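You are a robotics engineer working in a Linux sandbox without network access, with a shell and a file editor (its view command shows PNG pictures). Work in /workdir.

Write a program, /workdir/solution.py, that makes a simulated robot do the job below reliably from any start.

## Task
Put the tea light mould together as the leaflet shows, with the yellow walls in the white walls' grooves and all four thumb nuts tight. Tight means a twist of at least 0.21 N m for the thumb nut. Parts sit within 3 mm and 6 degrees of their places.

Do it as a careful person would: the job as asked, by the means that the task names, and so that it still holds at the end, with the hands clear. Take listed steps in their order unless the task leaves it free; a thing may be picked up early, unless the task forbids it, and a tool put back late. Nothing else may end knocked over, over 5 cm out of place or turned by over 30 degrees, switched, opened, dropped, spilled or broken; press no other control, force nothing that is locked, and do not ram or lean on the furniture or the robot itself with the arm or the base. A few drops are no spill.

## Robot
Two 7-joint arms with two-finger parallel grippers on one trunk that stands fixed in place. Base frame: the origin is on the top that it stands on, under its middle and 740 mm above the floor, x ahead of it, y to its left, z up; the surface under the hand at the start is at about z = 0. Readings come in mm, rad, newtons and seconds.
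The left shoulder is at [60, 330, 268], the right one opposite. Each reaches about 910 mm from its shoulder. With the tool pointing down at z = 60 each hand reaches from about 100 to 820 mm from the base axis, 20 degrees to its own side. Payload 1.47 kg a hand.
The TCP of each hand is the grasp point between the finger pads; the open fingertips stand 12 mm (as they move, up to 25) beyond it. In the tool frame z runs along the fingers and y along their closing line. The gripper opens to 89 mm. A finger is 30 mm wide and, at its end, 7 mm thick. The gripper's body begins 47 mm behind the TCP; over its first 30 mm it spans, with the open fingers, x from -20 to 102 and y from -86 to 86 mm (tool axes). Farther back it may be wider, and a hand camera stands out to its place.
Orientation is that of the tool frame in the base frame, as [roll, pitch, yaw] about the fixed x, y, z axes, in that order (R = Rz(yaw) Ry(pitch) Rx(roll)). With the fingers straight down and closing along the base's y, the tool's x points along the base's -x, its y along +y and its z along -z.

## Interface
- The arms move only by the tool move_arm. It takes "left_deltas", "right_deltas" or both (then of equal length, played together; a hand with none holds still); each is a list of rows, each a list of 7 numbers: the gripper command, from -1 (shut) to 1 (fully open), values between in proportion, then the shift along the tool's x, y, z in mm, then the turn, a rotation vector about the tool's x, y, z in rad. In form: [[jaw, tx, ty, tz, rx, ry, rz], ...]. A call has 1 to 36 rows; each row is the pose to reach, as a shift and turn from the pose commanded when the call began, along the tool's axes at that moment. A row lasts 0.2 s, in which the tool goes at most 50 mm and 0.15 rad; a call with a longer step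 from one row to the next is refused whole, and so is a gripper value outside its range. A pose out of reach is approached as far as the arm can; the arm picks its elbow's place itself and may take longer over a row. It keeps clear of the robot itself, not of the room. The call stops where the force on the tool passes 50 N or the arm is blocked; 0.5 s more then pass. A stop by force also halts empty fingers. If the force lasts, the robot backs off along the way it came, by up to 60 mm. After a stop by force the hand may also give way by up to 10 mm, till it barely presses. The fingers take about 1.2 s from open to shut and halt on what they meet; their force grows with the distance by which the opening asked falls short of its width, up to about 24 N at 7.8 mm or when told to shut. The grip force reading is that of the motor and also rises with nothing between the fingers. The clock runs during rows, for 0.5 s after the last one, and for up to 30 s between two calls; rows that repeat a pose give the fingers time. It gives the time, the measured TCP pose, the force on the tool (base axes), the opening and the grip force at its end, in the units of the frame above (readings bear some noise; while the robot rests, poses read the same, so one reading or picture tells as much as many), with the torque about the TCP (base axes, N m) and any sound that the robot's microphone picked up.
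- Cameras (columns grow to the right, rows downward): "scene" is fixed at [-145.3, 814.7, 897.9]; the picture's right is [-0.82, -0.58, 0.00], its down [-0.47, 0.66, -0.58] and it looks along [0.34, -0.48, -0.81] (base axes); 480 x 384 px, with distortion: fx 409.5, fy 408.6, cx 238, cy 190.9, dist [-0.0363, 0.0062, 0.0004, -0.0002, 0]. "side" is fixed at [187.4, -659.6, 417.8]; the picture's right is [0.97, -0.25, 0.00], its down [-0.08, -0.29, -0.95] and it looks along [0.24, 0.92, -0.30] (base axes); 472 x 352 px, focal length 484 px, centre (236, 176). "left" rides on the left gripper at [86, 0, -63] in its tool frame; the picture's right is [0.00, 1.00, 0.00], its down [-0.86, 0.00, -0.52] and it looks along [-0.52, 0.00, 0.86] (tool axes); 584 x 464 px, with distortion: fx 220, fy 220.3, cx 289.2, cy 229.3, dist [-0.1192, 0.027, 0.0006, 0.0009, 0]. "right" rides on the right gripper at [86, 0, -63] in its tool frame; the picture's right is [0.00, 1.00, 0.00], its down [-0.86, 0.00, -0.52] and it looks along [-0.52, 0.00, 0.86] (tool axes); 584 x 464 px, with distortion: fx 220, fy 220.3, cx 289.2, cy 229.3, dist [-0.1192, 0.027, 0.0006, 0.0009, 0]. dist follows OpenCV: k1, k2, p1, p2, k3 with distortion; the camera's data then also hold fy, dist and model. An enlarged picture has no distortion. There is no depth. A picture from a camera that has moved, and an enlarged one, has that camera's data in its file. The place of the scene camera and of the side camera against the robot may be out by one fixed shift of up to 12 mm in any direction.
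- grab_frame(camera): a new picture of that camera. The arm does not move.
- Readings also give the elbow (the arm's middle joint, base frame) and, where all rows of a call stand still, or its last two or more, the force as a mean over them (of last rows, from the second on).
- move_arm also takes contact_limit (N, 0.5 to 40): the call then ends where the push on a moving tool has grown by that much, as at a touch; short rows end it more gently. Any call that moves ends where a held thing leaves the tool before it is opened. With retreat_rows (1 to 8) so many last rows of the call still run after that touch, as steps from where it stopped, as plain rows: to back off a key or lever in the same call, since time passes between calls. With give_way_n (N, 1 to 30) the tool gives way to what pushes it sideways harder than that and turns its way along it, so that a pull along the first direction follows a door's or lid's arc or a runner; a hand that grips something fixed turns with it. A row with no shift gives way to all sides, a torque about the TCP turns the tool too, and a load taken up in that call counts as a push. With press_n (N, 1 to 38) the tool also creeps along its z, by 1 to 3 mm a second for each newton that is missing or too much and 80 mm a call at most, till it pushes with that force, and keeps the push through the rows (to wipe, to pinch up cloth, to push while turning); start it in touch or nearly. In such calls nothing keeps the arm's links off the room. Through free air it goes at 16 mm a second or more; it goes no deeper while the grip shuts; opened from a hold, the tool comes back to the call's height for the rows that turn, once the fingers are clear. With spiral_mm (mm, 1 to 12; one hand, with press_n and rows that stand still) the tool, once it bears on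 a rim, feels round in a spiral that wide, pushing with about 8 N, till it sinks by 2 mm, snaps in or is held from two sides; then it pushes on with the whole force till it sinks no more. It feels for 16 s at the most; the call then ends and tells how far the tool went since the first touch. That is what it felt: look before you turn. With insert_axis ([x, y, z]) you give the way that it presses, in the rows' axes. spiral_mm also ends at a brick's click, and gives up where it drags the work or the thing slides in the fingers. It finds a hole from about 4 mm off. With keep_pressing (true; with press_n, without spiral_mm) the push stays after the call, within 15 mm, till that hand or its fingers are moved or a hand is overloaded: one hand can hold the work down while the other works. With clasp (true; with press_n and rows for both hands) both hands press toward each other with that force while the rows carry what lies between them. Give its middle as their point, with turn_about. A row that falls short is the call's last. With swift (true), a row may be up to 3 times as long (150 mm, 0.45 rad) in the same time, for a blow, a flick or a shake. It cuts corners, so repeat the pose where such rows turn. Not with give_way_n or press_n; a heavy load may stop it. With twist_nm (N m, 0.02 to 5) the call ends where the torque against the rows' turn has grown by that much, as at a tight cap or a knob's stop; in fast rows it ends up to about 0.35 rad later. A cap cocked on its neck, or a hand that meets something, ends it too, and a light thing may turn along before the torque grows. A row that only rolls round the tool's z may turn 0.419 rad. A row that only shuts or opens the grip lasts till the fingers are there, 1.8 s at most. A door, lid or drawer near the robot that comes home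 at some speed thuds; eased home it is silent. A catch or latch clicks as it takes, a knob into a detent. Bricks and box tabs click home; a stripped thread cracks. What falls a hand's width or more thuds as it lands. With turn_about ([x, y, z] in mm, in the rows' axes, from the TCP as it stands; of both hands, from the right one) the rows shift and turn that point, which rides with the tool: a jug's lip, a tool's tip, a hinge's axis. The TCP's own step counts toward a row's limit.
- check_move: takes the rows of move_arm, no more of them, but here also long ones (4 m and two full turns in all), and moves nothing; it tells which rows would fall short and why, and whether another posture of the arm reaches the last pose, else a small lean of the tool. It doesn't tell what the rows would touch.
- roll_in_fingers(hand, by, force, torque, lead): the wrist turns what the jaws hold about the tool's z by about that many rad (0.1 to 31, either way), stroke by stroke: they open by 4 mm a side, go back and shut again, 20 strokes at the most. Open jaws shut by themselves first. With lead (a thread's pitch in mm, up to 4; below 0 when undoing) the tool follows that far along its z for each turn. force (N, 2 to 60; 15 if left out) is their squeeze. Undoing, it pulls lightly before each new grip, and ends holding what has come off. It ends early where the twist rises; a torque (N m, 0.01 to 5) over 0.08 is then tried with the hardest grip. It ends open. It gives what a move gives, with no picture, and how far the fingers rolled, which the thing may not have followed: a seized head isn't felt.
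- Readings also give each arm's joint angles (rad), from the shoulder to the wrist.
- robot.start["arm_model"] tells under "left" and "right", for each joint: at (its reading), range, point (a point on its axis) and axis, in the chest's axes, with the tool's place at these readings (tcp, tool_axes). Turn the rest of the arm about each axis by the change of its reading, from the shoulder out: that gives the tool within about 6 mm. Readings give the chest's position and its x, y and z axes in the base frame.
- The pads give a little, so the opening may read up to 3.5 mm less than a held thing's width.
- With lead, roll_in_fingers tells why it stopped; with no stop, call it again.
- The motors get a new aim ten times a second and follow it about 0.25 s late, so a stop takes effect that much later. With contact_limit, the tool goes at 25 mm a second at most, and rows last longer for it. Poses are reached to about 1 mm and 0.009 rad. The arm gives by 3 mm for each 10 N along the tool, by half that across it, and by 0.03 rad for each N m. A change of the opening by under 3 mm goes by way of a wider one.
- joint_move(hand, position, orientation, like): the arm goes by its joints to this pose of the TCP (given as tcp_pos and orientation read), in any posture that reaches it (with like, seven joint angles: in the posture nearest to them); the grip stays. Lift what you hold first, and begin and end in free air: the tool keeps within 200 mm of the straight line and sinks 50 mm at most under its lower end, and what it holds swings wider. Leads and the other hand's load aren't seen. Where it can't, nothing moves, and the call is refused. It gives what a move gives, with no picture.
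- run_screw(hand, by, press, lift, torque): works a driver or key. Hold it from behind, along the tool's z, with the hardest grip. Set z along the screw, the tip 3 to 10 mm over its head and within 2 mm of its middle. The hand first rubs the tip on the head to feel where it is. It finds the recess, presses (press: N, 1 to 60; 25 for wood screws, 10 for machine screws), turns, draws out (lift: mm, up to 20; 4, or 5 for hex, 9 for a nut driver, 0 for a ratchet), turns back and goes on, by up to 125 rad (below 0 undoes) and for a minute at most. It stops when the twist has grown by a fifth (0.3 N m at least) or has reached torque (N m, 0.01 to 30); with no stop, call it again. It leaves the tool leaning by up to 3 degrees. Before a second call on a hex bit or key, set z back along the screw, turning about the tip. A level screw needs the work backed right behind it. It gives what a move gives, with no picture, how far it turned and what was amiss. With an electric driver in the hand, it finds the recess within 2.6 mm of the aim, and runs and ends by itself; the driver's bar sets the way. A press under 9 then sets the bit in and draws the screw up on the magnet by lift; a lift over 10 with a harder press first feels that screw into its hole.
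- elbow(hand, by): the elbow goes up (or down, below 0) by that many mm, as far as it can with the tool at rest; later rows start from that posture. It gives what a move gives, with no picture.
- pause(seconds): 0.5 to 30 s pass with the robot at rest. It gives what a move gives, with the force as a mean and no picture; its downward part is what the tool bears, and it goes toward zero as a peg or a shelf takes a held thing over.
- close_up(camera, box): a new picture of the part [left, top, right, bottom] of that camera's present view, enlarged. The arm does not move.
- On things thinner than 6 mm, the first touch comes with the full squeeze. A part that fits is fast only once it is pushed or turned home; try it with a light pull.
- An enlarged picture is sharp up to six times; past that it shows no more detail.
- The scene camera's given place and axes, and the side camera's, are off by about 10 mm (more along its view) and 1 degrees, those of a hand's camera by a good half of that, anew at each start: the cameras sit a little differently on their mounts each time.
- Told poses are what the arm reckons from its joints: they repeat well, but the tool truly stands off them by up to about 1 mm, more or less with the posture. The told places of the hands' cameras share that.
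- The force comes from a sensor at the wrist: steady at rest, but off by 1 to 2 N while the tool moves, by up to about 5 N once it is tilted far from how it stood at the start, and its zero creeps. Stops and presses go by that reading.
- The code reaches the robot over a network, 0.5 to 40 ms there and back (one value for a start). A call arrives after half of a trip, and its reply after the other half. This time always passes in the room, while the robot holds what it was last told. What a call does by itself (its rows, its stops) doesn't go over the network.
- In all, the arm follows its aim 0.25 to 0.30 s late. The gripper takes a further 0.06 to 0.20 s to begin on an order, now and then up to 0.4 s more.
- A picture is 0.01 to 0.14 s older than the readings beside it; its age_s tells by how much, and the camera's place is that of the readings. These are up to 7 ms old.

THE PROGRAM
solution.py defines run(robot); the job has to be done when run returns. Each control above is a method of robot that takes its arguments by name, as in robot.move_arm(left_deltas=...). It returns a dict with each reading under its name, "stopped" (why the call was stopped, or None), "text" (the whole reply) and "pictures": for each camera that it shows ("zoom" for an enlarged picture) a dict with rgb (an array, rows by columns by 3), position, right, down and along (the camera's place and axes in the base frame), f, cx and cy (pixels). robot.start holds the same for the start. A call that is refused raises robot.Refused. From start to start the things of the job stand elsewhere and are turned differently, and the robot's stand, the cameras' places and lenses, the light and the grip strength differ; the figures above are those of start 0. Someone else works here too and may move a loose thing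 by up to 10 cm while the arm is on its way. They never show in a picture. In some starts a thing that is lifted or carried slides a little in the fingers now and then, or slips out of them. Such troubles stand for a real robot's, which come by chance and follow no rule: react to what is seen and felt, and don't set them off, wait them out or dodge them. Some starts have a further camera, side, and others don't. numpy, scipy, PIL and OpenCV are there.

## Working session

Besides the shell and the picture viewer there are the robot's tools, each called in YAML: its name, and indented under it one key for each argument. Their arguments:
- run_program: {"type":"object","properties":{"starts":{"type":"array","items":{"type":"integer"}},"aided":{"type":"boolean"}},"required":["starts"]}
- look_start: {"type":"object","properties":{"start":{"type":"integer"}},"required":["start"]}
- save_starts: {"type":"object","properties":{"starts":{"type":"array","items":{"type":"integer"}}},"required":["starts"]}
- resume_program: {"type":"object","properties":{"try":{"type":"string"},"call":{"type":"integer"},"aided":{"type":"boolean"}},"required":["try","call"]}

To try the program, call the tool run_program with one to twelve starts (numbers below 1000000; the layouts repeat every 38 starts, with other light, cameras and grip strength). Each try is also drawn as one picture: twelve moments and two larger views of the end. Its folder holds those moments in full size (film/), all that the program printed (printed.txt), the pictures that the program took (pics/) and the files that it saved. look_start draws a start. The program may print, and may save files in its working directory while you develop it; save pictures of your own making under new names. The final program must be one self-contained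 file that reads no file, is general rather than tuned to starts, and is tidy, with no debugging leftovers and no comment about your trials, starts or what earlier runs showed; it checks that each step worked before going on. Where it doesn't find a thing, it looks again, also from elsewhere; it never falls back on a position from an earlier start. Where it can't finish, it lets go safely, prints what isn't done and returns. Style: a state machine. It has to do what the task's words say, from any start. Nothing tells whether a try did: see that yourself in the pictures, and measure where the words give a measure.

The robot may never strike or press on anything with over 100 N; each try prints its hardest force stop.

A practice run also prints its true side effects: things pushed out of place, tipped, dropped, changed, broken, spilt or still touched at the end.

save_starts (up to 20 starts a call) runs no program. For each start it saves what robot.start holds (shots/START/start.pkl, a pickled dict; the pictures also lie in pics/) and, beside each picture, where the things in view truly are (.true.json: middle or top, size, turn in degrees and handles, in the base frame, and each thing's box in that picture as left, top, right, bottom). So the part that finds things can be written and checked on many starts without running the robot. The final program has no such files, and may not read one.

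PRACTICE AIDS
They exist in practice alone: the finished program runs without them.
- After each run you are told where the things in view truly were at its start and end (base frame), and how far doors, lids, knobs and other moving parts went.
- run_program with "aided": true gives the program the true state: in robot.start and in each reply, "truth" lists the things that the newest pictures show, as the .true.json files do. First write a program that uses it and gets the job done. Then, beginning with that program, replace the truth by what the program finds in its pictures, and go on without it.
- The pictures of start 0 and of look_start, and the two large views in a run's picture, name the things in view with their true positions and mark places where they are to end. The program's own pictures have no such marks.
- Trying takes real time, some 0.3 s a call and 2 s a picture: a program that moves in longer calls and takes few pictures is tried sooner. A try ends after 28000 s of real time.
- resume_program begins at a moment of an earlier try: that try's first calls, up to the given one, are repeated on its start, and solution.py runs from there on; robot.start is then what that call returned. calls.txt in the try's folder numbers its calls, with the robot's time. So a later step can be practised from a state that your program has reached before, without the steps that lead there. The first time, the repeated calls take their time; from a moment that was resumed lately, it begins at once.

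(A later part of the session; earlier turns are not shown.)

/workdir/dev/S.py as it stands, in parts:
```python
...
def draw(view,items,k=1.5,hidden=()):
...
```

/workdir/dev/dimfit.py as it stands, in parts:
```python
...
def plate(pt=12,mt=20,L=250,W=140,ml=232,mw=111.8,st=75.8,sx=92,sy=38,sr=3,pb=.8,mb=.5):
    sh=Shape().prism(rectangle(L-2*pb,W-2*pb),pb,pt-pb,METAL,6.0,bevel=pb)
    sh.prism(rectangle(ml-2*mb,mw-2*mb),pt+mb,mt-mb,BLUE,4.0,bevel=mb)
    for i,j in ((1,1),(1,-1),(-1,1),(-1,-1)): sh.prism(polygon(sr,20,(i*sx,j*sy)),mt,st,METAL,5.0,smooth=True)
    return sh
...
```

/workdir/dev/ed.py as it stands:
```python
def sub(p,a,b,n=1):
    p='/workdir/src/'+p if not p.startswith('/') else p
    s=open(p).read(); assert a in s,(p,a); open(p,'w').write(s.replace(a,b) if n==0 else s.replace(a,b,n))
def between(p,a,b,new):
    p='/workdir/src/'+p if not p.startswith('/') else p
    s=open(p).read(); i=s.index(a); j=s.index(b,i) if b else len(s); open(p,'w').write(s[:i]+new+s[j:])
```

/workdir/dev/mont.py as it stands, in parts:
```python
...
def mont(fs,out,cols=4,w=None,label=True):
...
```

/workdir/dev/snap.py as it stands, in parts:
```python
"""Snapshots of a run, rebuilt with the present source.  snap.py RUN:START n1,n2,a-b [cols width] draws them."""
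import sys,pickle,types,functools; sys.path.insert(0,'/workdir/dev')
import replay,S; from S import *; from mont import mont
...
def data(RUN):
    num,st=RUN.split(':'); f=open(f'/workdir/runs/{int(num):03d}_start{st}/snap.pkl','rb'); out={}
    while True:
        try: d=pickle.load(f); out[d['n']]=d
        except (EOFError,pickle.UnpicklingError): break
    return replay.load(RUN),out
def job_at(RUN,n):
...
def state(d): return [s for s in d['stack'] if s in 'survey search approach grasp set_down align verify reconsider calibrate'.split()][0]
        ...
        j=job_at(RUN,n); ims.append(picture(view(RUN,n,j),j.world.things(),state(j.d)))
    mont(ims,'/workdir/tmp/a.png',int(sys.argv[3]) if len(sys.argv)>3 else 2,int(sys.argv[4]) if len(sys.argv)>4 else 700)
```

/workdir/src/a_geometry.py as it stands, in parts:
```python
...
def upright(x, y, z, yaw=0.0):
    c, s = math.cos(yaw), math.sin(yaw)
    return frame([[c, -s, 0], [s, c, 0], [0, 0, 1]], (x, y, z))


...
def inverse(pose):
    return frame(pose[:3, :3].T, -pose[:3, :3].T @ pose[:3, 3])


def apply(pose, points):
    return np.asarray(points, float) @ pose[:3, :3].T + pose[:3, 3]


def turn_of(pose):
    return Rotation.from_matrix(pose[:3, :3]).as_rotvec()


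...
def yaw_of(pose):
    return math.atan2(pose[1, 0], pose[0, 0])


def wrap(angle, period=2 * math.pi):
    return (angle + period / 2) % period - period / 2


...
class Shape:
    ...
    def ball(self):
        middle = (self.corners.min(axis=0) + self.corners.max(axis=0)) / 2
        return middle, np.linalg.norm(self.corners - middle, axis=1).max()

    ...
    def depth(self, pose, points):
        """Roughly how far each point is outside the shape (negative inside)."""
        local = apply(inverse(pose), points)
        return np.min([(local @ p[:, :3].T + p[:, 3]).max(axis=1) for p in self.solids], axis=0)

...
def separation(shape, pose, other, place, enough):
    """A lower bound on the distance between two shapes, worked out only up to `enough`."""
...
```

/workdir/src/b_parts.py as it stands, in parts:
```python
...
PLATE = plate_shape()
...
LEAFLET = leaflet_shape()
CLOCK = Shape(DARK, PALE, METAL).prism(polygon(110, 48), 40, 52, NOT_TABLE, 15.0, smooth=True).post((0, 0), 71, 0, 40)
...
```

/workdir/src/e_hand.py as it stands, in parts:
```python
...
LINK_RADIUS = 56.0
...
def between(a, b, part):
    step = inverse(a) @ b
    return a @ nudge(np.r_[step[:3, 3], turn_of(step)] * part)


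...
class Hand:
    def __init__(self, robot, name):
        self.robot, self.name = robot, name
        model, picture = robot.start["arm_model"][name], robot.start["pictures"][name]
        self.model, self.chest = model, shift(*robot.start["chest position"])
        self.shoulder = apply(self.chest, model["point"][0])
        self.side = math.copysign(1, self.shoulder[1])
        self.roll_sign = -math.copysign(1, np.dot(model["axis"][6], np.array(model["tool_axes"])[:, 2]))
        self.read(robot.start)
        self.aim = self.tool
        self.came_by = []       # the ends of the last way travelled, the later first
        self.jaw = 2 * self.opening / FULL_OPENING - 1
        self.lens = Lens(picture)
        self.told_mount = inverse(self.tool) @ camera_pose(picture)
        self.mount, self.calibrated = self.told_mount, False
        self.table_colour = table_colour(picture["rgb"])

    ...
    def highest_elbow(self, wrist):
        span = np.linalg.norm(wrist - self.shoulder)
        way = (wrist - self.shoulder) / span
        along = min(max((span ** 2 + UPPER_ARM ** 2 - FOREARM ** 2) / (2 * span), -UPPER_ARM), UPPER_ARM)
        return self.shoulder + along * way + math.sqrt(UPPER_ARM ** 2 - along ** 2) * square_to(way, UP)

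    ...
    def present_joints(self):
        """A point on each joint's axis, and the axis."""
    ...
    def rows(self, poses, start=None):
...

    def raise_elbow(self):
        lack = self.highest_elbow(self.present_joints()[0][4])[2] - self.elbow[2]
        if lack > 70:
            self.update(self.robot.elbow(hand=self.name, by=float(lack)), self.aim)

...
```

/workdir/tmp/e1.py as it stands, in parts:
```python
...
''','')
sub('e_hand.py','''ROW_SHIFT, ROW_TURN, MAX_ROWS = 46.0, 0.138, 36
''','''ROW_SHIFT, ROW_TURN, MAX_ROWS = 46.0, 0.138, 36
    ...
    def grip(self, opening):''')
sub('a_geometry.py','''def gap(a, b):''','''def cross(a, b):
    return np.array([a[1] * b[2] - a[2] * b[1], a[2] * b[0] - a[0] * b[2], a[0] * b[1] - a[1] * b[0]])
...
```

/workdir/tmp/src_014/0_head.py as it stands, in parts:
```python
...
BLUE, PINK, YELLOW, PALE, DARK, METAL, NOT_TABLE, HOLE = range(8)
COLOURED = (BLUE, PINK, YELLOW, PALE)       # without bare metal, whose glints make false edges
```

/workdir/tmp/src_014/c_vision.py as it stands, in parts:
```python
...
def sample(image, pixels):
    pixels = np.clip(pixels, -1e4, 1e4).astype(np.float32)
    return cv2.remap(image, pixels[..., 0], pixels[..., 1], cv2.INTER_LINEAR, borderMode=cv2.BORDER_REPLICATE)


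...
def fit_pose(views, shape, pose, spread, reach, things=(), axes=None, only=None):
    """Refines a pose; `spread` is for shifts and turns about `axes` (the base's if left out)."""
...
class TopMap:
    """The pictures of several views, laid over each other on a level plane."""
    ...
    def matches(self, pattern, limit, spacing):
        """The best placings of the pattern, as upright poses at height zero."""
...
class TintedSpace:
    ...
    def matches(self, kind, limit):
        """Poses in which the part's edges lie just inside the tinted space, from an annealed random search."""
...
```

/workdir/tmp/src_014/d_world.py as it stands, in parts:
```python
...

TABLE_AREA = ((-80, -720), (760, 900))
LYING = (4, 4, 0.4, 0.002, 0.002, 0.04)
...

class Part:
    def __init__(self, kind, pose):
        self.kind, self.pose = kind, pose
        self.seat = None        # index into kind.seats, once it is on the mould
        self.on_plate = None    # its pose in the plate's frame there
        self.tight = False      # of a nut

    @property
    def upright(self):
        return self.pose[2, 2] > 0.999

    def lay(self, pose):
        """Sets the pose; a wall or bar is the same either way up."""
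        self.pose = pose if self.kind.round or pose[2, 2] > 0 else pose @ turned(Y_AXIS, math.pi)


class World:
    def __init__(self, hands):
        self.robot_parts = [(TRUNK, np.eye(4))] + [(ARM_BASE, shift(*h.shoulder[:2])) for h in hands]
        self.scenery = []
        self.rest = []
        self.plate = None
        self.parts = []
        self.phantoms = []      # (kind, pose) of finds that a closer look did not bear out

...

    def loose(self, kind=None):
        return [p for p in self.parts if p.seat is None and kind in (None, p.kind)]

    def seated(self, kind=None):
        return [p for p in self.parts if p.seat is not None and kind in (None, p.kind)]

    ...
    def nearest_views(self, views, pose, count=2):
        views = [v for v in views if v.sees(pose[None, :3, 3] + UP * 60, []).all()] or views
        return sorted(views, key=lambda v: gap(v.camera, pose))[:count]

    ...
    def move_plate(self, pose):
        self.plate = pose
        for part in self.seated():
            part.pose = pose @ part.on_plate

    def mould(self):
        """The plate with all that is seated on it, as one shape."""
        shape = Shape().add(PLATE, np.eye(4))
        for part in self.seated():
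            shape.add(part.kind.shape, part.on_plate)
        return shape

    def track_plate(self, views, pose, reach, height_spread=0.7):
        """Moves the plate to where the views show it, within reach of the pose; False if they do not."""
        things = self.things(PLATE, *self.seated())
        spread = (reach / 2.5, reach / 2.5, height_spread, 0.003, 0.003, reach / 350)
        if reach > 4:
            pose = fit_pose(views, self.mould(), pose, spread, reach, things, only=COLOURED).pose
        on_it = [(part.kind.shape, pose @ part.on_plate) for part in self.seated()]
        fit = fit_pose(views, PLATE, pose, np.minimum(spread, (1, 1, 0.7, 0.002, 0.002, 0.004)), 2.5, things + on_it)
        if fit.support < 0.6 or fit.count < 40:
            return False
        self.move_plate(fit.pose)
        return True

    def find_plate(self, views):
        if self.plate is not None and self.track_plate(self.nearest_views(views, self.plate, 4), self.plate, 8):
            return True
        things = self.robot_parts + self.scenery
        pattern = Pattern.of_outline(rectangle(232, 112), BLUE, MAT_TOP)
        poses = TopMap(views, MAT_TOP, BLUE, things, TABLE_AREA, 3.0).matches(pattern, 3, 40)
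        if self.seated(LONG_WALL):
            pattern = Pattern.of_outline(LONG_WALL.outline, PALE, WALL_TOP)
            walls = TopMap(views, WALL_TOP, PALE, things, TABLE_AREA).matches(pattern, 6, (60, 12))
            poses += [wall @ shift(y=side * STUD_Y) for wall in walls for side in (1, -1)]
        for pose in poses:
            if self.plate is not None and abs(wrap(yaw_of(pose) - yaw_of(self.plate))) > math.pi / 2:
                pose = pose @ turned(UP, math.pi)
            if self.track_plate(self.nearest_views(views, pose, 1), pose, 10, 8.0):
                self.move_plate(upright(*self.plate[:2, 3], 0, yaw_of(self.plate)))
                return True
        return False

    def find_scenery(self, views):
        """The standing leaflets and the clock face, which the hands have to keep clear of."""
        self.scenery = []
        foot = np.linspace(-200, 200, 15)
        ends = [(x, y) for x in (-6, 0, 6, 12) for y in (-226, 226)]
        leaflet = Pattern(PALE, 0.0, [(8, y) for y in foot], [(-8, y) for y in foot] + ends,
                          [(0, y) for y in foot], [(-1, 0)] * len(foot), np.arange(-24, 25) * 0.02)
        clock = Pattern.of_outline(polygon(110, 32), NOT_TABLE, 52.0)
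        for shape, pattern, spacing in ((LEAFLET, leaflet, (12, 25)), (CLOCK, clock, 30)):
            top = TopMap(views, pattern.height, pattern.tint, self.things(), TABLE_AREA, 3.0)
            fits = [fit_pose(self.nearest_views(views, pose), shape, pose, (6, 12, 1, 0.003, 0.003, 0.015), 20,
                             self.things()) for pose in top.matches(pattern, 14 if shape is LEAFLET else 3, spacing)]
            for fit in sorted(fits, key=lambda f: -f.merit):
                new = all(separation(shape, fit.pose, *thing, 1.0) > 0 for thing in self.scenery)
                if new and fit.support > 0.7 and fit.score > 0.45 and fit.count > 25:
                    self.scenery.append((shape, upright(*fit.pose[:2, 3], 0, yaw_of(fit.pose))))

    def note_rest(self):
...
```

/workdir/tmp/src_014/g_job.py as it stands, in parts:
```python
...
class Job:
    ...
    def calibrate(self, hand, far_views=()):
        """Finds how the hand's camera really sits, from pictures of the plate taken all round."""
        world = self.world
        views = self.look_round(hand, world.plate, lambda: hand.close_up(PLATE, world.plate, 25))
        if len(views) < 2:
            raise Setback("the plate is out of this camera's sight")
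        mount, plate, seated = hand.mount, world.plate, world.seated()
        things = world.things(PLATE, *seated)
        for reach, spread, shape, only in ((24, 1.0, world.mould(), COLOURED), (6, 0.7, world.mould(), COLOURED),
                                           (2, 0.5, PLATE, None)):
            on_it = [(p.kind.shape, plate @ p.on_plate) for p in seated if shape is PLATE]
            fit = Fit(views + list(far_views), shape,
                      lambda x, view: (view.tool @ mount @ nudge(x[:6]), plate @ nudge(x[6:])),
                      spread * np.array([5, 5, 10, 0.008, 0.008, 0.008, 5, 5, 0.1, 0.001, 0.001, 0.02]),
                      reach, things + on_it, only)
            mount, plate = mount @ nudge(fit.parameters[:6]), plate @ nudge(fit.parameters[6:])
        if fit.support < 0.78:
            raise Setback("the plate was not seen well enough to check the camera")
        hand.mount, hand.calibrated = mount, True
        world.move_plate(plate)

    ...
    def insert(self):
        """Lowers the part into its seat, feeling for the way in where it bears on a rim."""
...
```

```bash
cd /workdir && cat > tmp/e2.py <<'E'
import sys; sys.path.insert(0,'/workdir/dev')
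from ed import *
sub('e_hand.py','''    def raise_elbow(self):
        lack = self.highest_elbow(self.present_joints()[0][4])[2] - self.elbow[2]
        if lack > 70:
''','''    def raise_elbow(self, tolerance):
        lack = self.highest_elbow(self.present_joints()[0][4])[2] - self.elbow[2]
        if lack > tolerance:
''')
# ---------------- world
sub('d_world.py','''class Part:
''','''class Floor:
    """Where the table's top is known to be, with nothing large and unknown standing on it."""

    CELL = 6.0

    def __init__(self):
        self.bare = False
        self.margins = None

    def add(self, views, things, covers):
        """Takes in what the views show; `covers` are the known things that are sure to stand on the table."""
        for view in views:
            top = TopMap([view], 0.0, NOT_TABLE, things, TABLE_AREA, self.CELL)
            self.bare = self.bare | (top.seen & (top.fill < 0.3))
        known = cv2.morphologyEx(self.bare.astype(np.uint8), cv2.MORPH_OPEN, np.ones((3, 3)))
        for shape, pose in covers:
            outline = (apply(pose, shape.corners)[:, :2] - TABLE_AREA[0]) / self.CELL
            cv2.fillConvexPoly(known, cv2.convexHull(np.rint(outline).astype(np.int32)), 1)
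        known = np.pad(known, 10)
        known = cv2.morphologyEx(known, cv2.MORPH_CLOSE, cv2.getStructuringElement(cv2.MORPH_ELLIPSE, (17, 17)))
        inside, outside = (cv2.distanceTransform(mask, cv2.DIST_L2, 5) for mask in (known, 1 - known))
        self.margins = self.CELL * (inside - outside)[10:-10, 10:-10]

    def margin(self, points):
        """How far inside the known part of the table each point is (negative outside)."""
        return sample(self.margins, (np.array(points)[None, :, :2] - TABLE_AREA[0]) / self.CELL)[0]


class Part:
''')
sub('d_world.py','''        self.tight = False      # of a nut
''','''        self.tight = False      # of a nut
        self.doubted = False    # whether it may have left its seat
''')
sub('d_world.py','''        self.plate = None
        self.parts = []
''','''        self.floor = Floor()
        self.plate = None
        self.parts = []
        self.tumbled = set()    # the kinds of which a part may have come to lie any way up
''')
sub('d_world.py','''    def loose(self, kind=None):''','''    def arm_clearance(self, balls, without=(), enough=20.0):
        """The clearance of an arm's links from the table and from all that is on it."""
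        room = min(enough + LINK_RADIUS, balls[:, 2].min())
        for shape, pose in self.things(*without):
            if np.linalg.norm(balls - apply(pose, shape.ball[0]), axis=1).min() < shape.ball[1] + room:
                room = min(room, shape.depth(pose, balls).min())
        return room - LINK_RADIUS

    def loose(self, kind=None):''')
between('d_world.py','    def track_plate','    def find_plate','''    def track_plate(self, views, pose, reach, height_spread=0.7):
        """Moves the plate to where the views show it, within reach of the pose.

        Returns False if they show that it is not there, and None if too little of it is in sight.
        """
        things, pose = self.things(PLATE, *self.seated()), on_table(pose)
        spread = (reach / 2.5, reach / 2.5, height_spread, 0.001, 0.001, reach / 350)
        if reach > 4:
            pose = fit_pose(views, self.mould(), pose, spread, reach, things, only=COLOURED).pose
        on_it = [(part.kind.shape, pose @ part.on_plate) for part in self.seated()]
        fit = fit_pose(views, PLATE, pose, np.minimum(spread, (1, 1, 0.7, 0.001, 0.001, 0.004)), 2.5, things + on_it)
        if fit.count < 25:
            return None
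        if fit.support >= 0.6:
            self.move_plate(fit.pose)
        return fit.support >= 0.6

''')
sub('d_world.py','''                self.move_plate(upright(*self.plate[:2, 3], 0, yaw_of(self.plate)))''','''                self.move_plate(on_table(self.plate))''')
sub('d_world.py','''self.scenery.append((shape, upright(*fit.pose[:2, 3], 0, yaw_of(fit.pose))))
''','''self.scenery.append((shape, on_table(fit.pose)))

    def note_floor(self, views):
        covers = [thing for thing in self.things() if thing[0] is not LEAFLET]
        self.floor.add(views, self.things(), covers)
''')
sub('a_geometry.py','''def wrap(angle''','''def on_table(pose):
    return upright(*pose[:2, 3], 0, yaw_of(pose))


def wrap(angle''')
sub('g_job.py','mount, plate, seated = hand.mount, world.plate, world.seated()','mount, plate, seated = hand.mount, on_table(world.plate), world.seated()')
E
python3 tmp/e2.py && cat > tmp/t2.py <<'E'
import sys; sys.path.insert(0,'/workdir/dev')
from snap import *; import common
ims=[]
for RUN in ('14:1','14:5','14:8','14:15','14:22','14:31'):
    calls,sn=data(RUN); ns=[n for n in sorted(sn) if state(sn[n])=='survey' and 'calibrate' not in sn[n]['stack']][:4]
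    first=[n for n in sorted(sn) if n>36][0]; job=job_at(RUN,first); w=job.world
    views=[view(RUN,n,job) for n in ns]; import time; t=time.time(); w.note_floor(views); print(time.time()-t)
    m=w.floor.margins; im=np.dstack([w.floor.bare*120,(m>0)*100+np.clip(m,0,150),(m<=0)*80]).astype(np.uint8)
    for sh,p in w.things():
        for q in apply(p,sh.skin):
            u=((q[:2]-TABLE_AREA[0])/6).round().astype(int)
            if 0<=u[0]<im.shape[1] and 0<=u[1]<im.shape[0]: im[u[1],u[0]]=255
    im=cv2.resize(np.ascontiguousarray(im.transpose(1,0,2)[::-1,::-1]),None,fx=2.5,fy=2.5,interpolation=cv2.INTER_NEAREST); cv2.putText(im,RUN,(5,25),0,.8,(255,255,0),2); ims.append(im)
mont(ims,'/workdir/tmp/a.png',2,675)
E
python3 tmp/t2.py
```

```text
0.12035417556762695
0.10679149627685547
0.10417699813842773
0.10392951965332031
0.10189223289489746
0.10172891616821289
```

View /workdir/tmp/a.png

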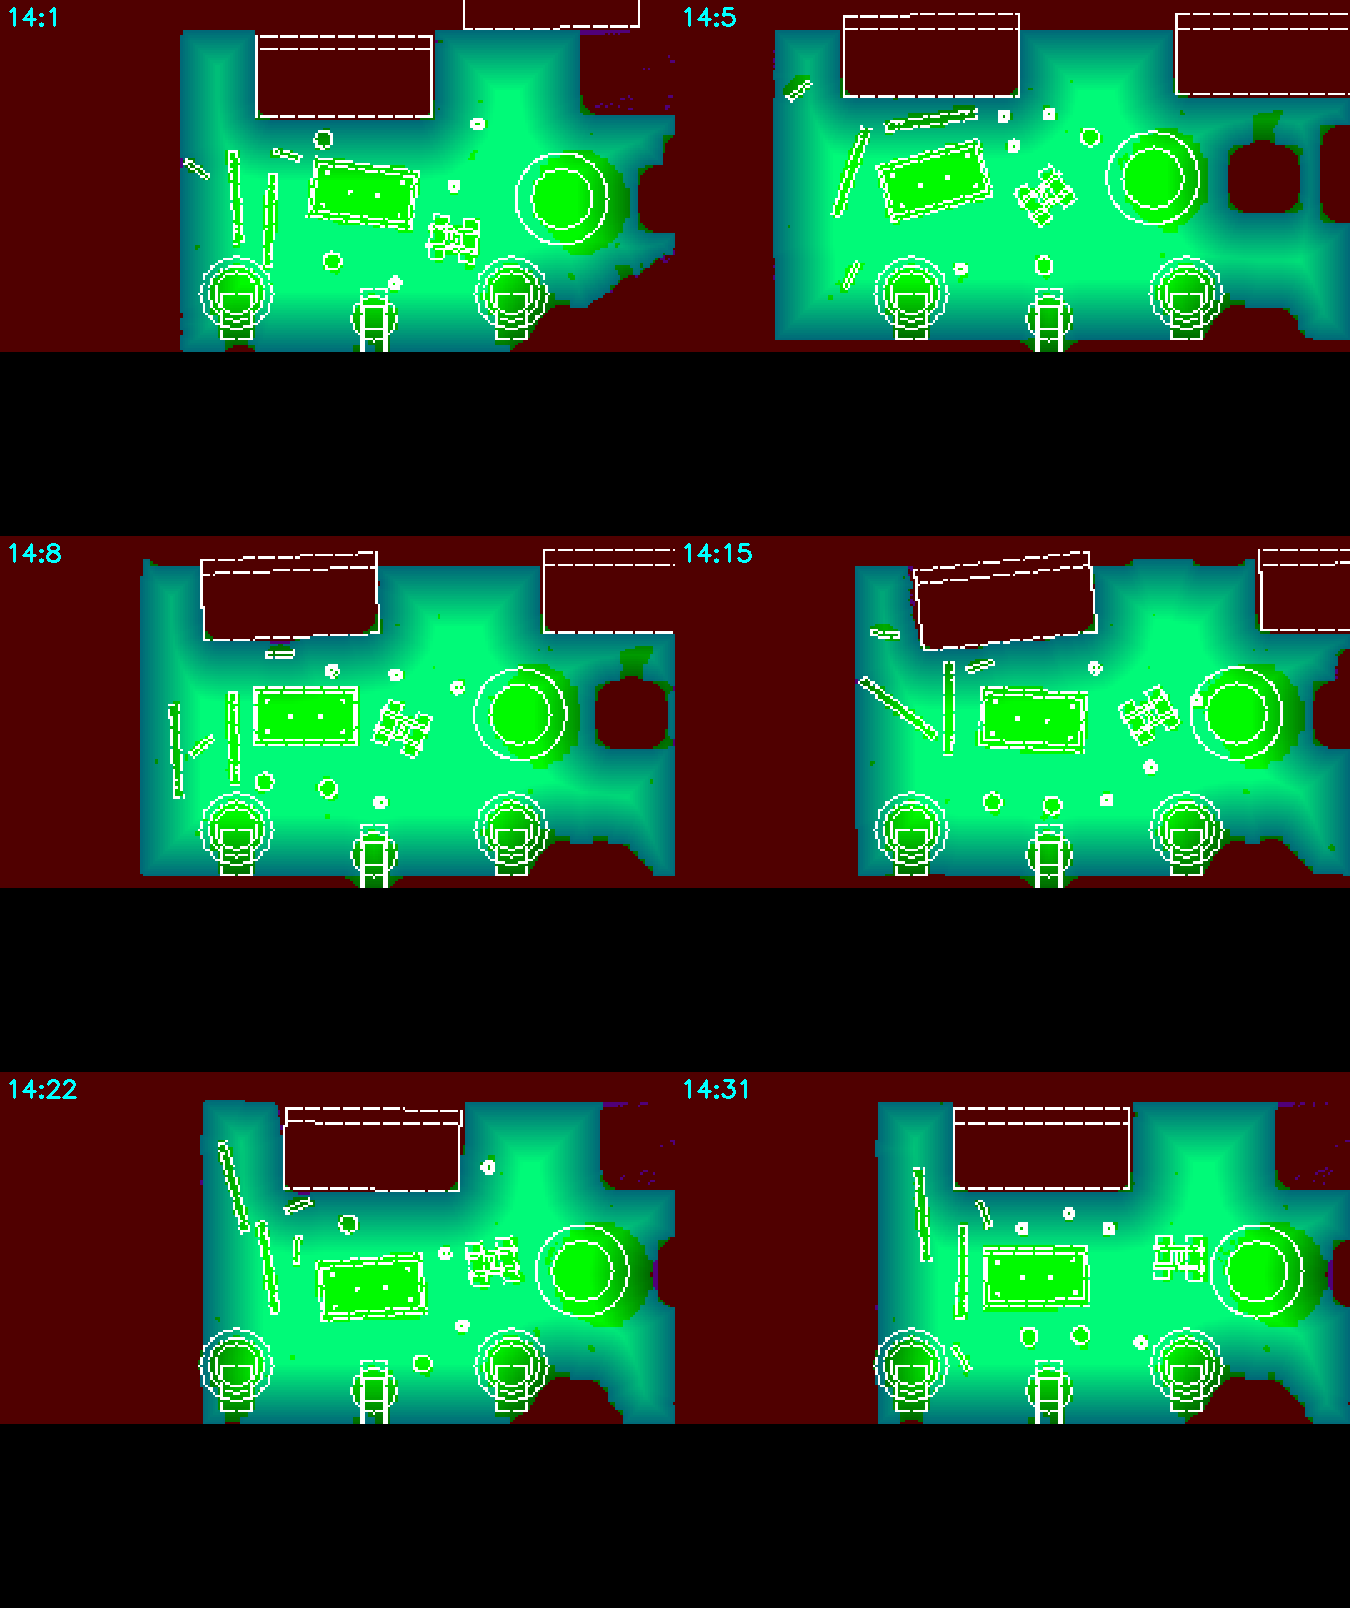

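```bash
cd /workdir && python3 - <<'E'
import sys; sys.path.insert(0,'/workdir/dev')
from ed import *
sub('d_world.py','TABLE_AREA = ((-80, -720), (760, 900))','TABLE_AREA = ((-80, -860), (760, 900))')
E
cat > tmp/t2.py <<'E'
import sys; sys.path.insert(0,'/workdir/dev')
from snap import *; import common
_fp=S.fit_pose
def fp(views,shape,*a,**k):
    f=_fp(views,shape,*a,**k)
    if shape is LEAFLET and f.support>.5: print('    ',f.pose[:2,3].round(),'%.2f sup %.2f sc %.2f n %d'%(yaw_of(f.pose),f.support,f.score,f.count))
    return f
S.fit_pose=fp
for RUN in ('14:1','14:5','14:8','14:15','14:22','14:31'):
    calls,sn=data(RUN); ns=[n for n in sorted(sn) if state(sn[n])=='survey' and 'calibrate' not in sn[n]['stack']][:4]
    first=[n for n in sorted(sn) if n>36][0]; job=job_at(RUN,first); w=job.world; w.parts=[]; w.rest=[]
    views=[view(RUN,n,job) for n in ns]; w.find_scenery(views); print(RUN,[(p[:2,3].round(),round(yaw_of(p),2)) for s,p in w.scenery])
E
python3 tmp/t2.py
```

```text
     [484.  62.] -0.00 sup 0.95 sc 0.78 n 134
     [484.  62.] -0.00 sup 0.95 sc 0.79 n 134
     [484.  69.] 0.00 sup 0.96 sc 0.79 n 133
     [485.  -0.] 0.00 sup 0.54 sc 0.50 n 155
     [485. 107.] -0.00 sup 0.55 sc 0.52 n 155
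     [ 485. -710.] 0.00 sup 1.00 sc 0.71 n 33
     [485. 141.] -0.00 sup 0.54 sc 0.49 n 156
     [485. -40.] 0.00 sup 0.61 sc 0.49 n 157
     [ 485. -709.] 0.00 sup 1.00 sc 0.71 n 33
     [ 485. -664.] 0.00 sup 0.87 sc 0.54 n 38
     [ 485. -639.] 0.00 sup 0.82 sc 0.51 n 40
     [485. -40.] 0.00 sup 0.61 sc 0.49 n 157
     [ 486. -719.] 0.00 sup 1.00 sc 0.71 n 32
     [485. 175.] -0.00 sup 0.59 sc 0.48 n 158
14:1 [(array([484.,  62.]), -0.0), (array([ 485., -710.]), 0.0), (array([ 286., -451.]), -0.0)]
     [534. 283.] 0.00 sup 0.96 sc 0.87 n 122
     [ 536. -514.] 0.00 sup 1.00 sc 0.87 n 47
     [534. 284.] 0.00 sup 0.95 sc 0.87 n 122
     [534. 283.] 0.00 sup 0.96 sc 0.87 n 122
     [ 536. -514.] 0.00 sup 1.00 sc 0.86 n 47
     [ 536. -514.] 0.00 sup 1.00 sc 0.86 n 47
     [534. 329.] 0.00 sup 0.66 sc 0.63 n 123
     [535. 238.] 0.00 sup 0.60 sc 0.57 n 139
     [ 536. -562.] 0.00 sup 0.86 sc 0.65 n 44
     [ 536. -458.] 0.00 sup 0.78 sc 0.57 n 82
     [534. 380.] 0.00 sup 0.61 sc 0.52 n 140
     [535. 199.] 0.00 sup 0.58 sc 0.52 n 140
     [ 536. -621.] 0.00 sup 0.82 sc 0.73 n 39
     [ 536. -416.] 0.00 sup 0.70 sc 0.57 n 88
14:5 [(array([534., 283.]), 0.0), (array([ 536., -514.]), 0.0), (array([ 336., -250.]), -0.0)]
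     [521. 198.] 0.04 sup 0.94 sc 0.79 n 144
     [521. 198.] 0.04 sup 0.93 sc 0.78 n 144
     [ 535. -609.] -0.00 sup 1.00 sc 0.81 n 40
     [521. 198.] 0.04 sup 0.93 sc 0.78 n 144
     [ 535. -581.] -0.00 sup 0.93 sc 0.69 n 43
     [523. 153.] 0.04 sup 0.61 sc 0.56 n 144
     [ 535. -617.] -0.00 sup 1.00 sc 0.82 n 39
     [518. 262.] 0.04 sup 0.56 sc 0.53 n 142
     [ 535. -664.] -0.00 sup 1.00 sc 0.72 n 35
     [ 535. -579.] -0.00 sup 0.93 sc 0.70 n 43
     [ 534. -718.] -0.00 sup 1.00 sc 0.79 n 29
     [525. 115.] 0.04 sup 0.56 sc 0.52 n 142
     [517. 303.] 0.04 sup 0.62 sc 0.56 n 127
     [ 534. -724.] -0.00 sup 1.00 sc 0.83 n 29
14:8 [(array([521., 198.]), 0.04), (array([ 535., -617.]), -0.0), (array([ 335., -351.]), 0.0)]
     [511.  93.] 0.11 sup 0.94 sc 0.87 n 129
     [511.  93.] 0.11 sup 0.95 sc 0.88 n 129
     [511.  93.] 0.11 sup 0.95 sc 0.88 n 129
     [506. 146.] 0.11 sup 0.57 sc 0.53 n 150
     [516.  52.] 0.11 sup 0.67 sc 0.64 n 127
     [500. 197.] 0.11 sup 0.57 sc 0.49 n 151
     [520.  19.] 0.11 sup 0.58 sc 0.53 n 142
     [ 537. -718.] 0.00 sup 1.00 sc 0.78 n 30
     [ 537. -717.] 0.00 sup 1.00 sc 0.79 n 30
     [499. 205.] 0.11 sup 0.61 sc 0.49 n 152
     [523. -13.] 0.11 sup 0.63 sc 0.52 n 142
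     [ 537. -644.] 0.00 sup 0.84 sc 0.59 n 38
     [ 537. -615.] 0.00 sup 0.78 sc 0.54 n 40
     [ 537. -718.] 0.00 sup 1.00 sc 0.75 n 36
14:15 [(array([511.,  93.]), 0.11), (array([ 537., -718.]), 0.0), (array([ 337., -450.]), -0.0)]
     [481.   5.] -0.01 sup 0.86 sc 0.73 n 156
     [481.  10.] -0.01 sup 0.81 sc 0.73 n 156
     [481.   5.] -0.01 sup 0.85 sc 0.73 n 156
     [482.  58.] -0.01 sup 0.59 sc 0.50 n 134
     [480. -60.] -0.01 sup 0.54 sc 0.49 n 160
     [482. 109.] -0.01 sup 0.61 sc 0.48 n 156
     [ 480. -100.] -0.01 sup 0.61 sc 0.48 n 159
     [ 480. -100.] -0.01 sup 0.61 sc 0.48 n 159
     [ 484. -759.] 0.00 sup 1.00 sc 0.68 n 30
     [483. 142.] -0.01 sup 0.55 sc 0.44 n 158
     [ 484. -758.] 0.00 sup 1.00 sc 0.67 n 27
     [ 484. -696.] 0.00 sup 0.82 sc 0.51 n 33
     [ 484. -773.] 0.00 sup 1.00 sc 0.66 n 28
14:22 [(array([481.,   5.]), -0.01), (array([ 484., -759.]), 0.0), (array([ 286., -500.]), -0.0)]
     [483.  18.] 0.00 sup 0.97 sc 0.81 n 153
     [483.  19.] 0.00 sup 0.96 sc 0.85 n 135
     [483.  19.] 0.00 sup 0.95 sc 0.85 n 135
     [483. -30.] 0.00 sup 0.55 sc 0.52 n 155
     [483.  88.] 0.00 sup 0.64 sc 0.57 n 136
     [483. 111.] 0.00 sup 0.65 sc 0.53 n 155
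     [483. -90.] 0.00 sup 0.62 sc 0.50 n 156
     [ 694. -374.] 0.00 sup 0.70 sc 0.55 n 44
     [483. 111.] 0.00 sup 0.65 sc 0.53 n 155
     [ 694. -344.] 0.00 sup 0.70 sc 0.52 n 44
     [ 694. -401.] 0.00 sup 0.66 sc 0.56 n 44
     [483. -91.] 0.00 sup 0.62 sc 0.50 n 156
     [ 694. -432.] 0.01 sup 0.63 sc 0.54 n 41
     [ 694. -457.] 0.01 sup 0.70 sc 0.58 n 40
14:31 [(array([483.,  18.]), 0.0), (array([ 694., -374.]), 0.0), (array([ 285., -499.]), -0.0)]
```

```bash
cd /workdir && python3 - <<'E'
import sys; sys.path.insert(0,'/workdir/dev')
from ed import *
between('d_world.py','        for shape, pattern, spacing in ((LEAFLET','    def note_floor','''        area = (TABLE_AREA[0], (660, TABLE_AREA[1][1]))
        for shape, pattern, count, spacing in 2 * [(LEAFLET, leaflet, 8, (12, 25))] + [(CLOCK, clock, 3, 30)]:
            top = TopMap(views, pattern.height, pattern.tint, self.things(), area, 3.0)
            fits = [fit_pose(self.nearest_views(views, pose), shape, pose, (6, 12, 1, 0.003, 0.003, 0.015), 20,
                             self.things()) for pose in top.matches(pattern, count, spacing)]
            fits = [fit for fit in fits if fit.support > 0.7 and fit.score > 0.45 and fit.count > 20
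                    and all(separation(shape, fit.pose, *thing, 1.0) > 0 for thing in self.scenery)]
            if fits:
                self.scenery.append((shape, on_table(max(fits, key=lambda fit: fit.merit).pose)))

''')
E
python3 tmp/t2.py | grep ^14; cat > tmp/t3.py <<'E'
import sys; sys.path.insert(0,'/workdir/dev')
from snap import *; import common
_fp=S.fit_pose; last=[None]
def fp(views,shape,*a,**k):
    f=_fp(views,shape,*a,**k); last[0]=f; return f
S.fit_pose=fp
for RUN in sys.argv[1:]:
    calls,sn=data(RUN); rows=[]; plate=None
    for n in sorted(sn):
        st=state(sn[n])
        if st not in('align','verify','reconsider'): continue
        job=job_at(RUN,n); w=job.world; v=view(RUN,n,job)
        if st=='verify' and job.part.seat is None: continue
        if st!='verify': job.part.pose=v.tool@sn[n]['in_hand']
        if plate is not None: w.move_plate(plate)
        old=w.plate; r=w.track_plate([v],w.plate,6 if st=='align' else 9); f=last[0]; plate=w.plate
        rows.append((n,st[0],v.hand.name[0],r,f.support,f.count,*(w.plate[:3,3]-old[:3,3])[:2],w.plate[2,3],*(1000*w.plate[2,:2]),1000*(yaw_of(w.plate)-yaw_of(old))))
    A=np.array([r[4:] for r in rows]); print(RUN,len(rows),'median',np.median(np.abs(A),0),'max',np.abs(A).max(0),'min sup',A[:,0].min())
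    for r in rows:
        if not r[3] or r[4]<.75 or r[5]<45 or abs(r[8])>1.2 or max(abs(r[6]),abs(r[7]))>1.2: print('   ',r[:4],np.array(r[4:]))
E
(python3 tmp/t3.py 14:15 14:1 14:5 > tmp/o1.txt &  python3 tmp/t3.py 14:22 14:8 > tmp/o2.txt; wait); cat tmp/o1.txt tmp/o2.txt
```

```text
14:1 [(array([484.,  62.]), -0.0), (array([ 485., -710.]), 0.0), (array([ 286., -451.]), -0.0)]
14:5 [(array([534., 283.]), 0.0), (array([ 536., -514.]), 0.0), (array([ 336., -250.]), -0.0)]
14:8 [(array([521., 198.]), 0.04), (array([ 535., -617.]), -0.0), (array([ 335., -351.]), 0.0)]
14:15 [(array([511.,  93.]), 0.11), (array([ 537., -718.]), 0.0), (array([ 337., -450.]), -0.0)]
14:22 [(array([481.,   5.]), -0.01), (array([ 484., -759.]), 0.0), (array([ 286., -500.]), -0.0)]
14:31 [(array([483.,  18.]), 0.0), (array([ 483., -768.]), 0.0), (array([ 285., -499.]), -0.0)]
14:15 43 median [  0.96 183.     0.37   0.36   0.38   0.32   0.4    1.77] max [  1.   396.     3.4    2.63   2.57   1.45   1.65   9.78] min sup 0.6382978723404256
    (213, 'a', 'l', True) [  0.94 198.    -1.47  -0.46   0.44  -0.46   0.18  -2.91]
    (332, 'a', 'l', True) [  0.88 141.     3.4   -0.71   0.94  -0.17  -0.4    4.66]
    (336, 'a', 'l', True) [  0.9  130.     1.41   0.12  -0.21  -0.35  -0.29   2.84]
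    (341, 'v', 'l', True) [  0.97 185.    -2.34  -0.43   0.58   0.27  -0.04  -4.6 ]
    (400, 'a', 'l', True) [  0.99 179.    -1.9   -0.12   0.01  -0.04   0.27  -1.98]
    (434, 'v', 'l', True) [  0.97 139.     1.64  -0.49   0.92  -0.15  -0.17   4.6 ]
    (448, 'a', 'l', True) [  0.98 131.    -2.83  -0.36  -0.34  -0.29   0.52  -9.78]
    (586, 'a', 'r', True) [ 0.66 35.    0.33  2.05  2.57 -0.4   0.08  6.11]
    (592, 'r', 'r', True) [  0.65 131.     0.03   0.81   0.62  -0.23   0.01   4.87]
    (599, 'a', 'r', True) [  0.78 108.     0.23  -1.52   0.54   0.62   0.4   -5.58]
    (603, 'a', 'r', True) [ 0.64 94.    0.82 -2.63  0.94  0.38  0.12  7.69]
14:1 18 median [  0.96 193.5    0.11   0.19   0.23   0.13   0.08   0.53] max [  1.   385.     0.73   0.65   2.37   0.64   0.82   4.53] min sup 0.8461538461538461
    (136, 'a', 'l', True) [  0.95 133.    -0.73  -0.06   2.37  -0.51  -0.03   0.58]
    (140, 'a', 'l', True) [ 0.9  39.    0.23  0.06 -0.41  0.04 -0.01 -3.21]
    (157, 'a', 'l', True) [ 0.9  39.   -0.05  0.26 -0.44 -0.   -0.02 -3.99]
    (174, 'a', 'l', True) [ 0.85 39.   -0.43  0.04 -0.51  0.02 -0.02 -3.99]
14:5 36 median [  0.94 174.5    0.22   0.26   0.27   0.37   0.49   0.77] max [  1.   410.     0.89   1.31   1.73   1.64   2.14  11.33] min sup 0.7295597484276729
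    (166, 'a', 'l', True) [  0.73 159.     0.05   0.8    0.59   0.25   0.68   1.21]
    (239, 'a', 'l', True) [  0.9  176.    -0.41   1.31  -0.51   0.07   1.06   0.16]
    (246, 'v', 'l', True) [  0.91 156.     0.74  -1.23   1.73   0.08  -1.91  -1.96]
    (958, 'a', 'l', True) [ 0.93 92.    0.24 -0.21  1.47  0.22  0.17 -0.94]
    (962, 'a', 'l', True) [ 1.   71.    0.12 -0.13  1.55  0.26  0.21  0.19]
14:22 32 median [  0.94 197.     0.3    0.15   0.19   0.26   0.3    1.57] max [  1.   394.     1.73   1.77   0.96   1.11   1.67   8.05] min sup 0.7319587628865979
    (340, 'a', 'l', True) [  0.73 194.     0.31   1.77   0.15  -0.27  -0.31   5.46]
    (367, 'a', 'r', True) [ 1.   34.    1.73  0.15  0.17 -0.23  0.9  -5.52]
    (373, 'r', 'r', True) [  0.74 123.    -0.02   0.34   0.18  -0.17   0.3   -2.21]
    (380, 'a', 'r', True) [  0.77 191.    -1.65  -0.88  -0.65  -0.48  -0.13   2.13]
14:8 27 median [  0.95 202.     0.18   0.21   0.2    0.46   0.39   1.31] max [  0.99 404.     1.48   0.53   0.67   1.75   1.19   3.34] min sup 0.8088888888888889
    (230, 'a', 'l', True) [  0.94 135.     1.48  -0.    -0.46  -0.05  -0.04   0.28]
```

```bash
cd /workdir && cat > tmp/t4.py <<'E'
import sys; sys.path.insert(0,'/workdir/dev')
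from snap import *; import common
ims=[]
for a in sys.argv[1:]:
    RUN,n=a.rsplit(':',1); n=int(n); calls,sn=data(RUN); st=state(sn[n])
    job=job_at(RUN,n); w=job.world; v=view(RUN,n,job)
    if st!='verify': job.part.pose=v.tool@sn[n]['in_hand']
    r=w.track_plate([v],w.plate,6); print(a,r,w.plate[:3,3],yaw_of(w.plate), (inverse(v.hand.told_mount)@v.hand.mount)[:3,3],1000*turn_of(inverse(v.hand.told_mount)@v.hand.mount))
    th=w.things(); im=draw(v,[(PLATE,w.plate,(0,0,255))],1.5,w.things(PLATE)); im2=None
    cv2.putText(im,f'{a} {st}',(5,25),0,.9,(255,255,0),2); ims.append(im)
mont(ims,'/workdir/tmp/a.png',2,860)
E
python3 tmp/t4.py 14:15:599 14:15:603 14:22:340 14:15:332
```

```text
14:15:599 True [322.52  40.95   0.54] 1.515094918764839 [-8.53 -3.01 -1.47] [-3.74 -3.37 -2.77]
14:15:603 True [323.34  38.32   0.94] 1.5227911022372083 [-8.53 -3.01 -1.47] [-3.74 -3.37 -2.77]
14:22:340 True [245.88   7.55   0.15] 1.6501088624040399 [ 3.03 -3.96  0.13] [-4.63 -3.5   9.28]
14:15:332 True [326.16  39.57   0.95] 1.5176375391578971 [1.11 2.95 0.73] [ 3.36  3.52 -4.25]
```

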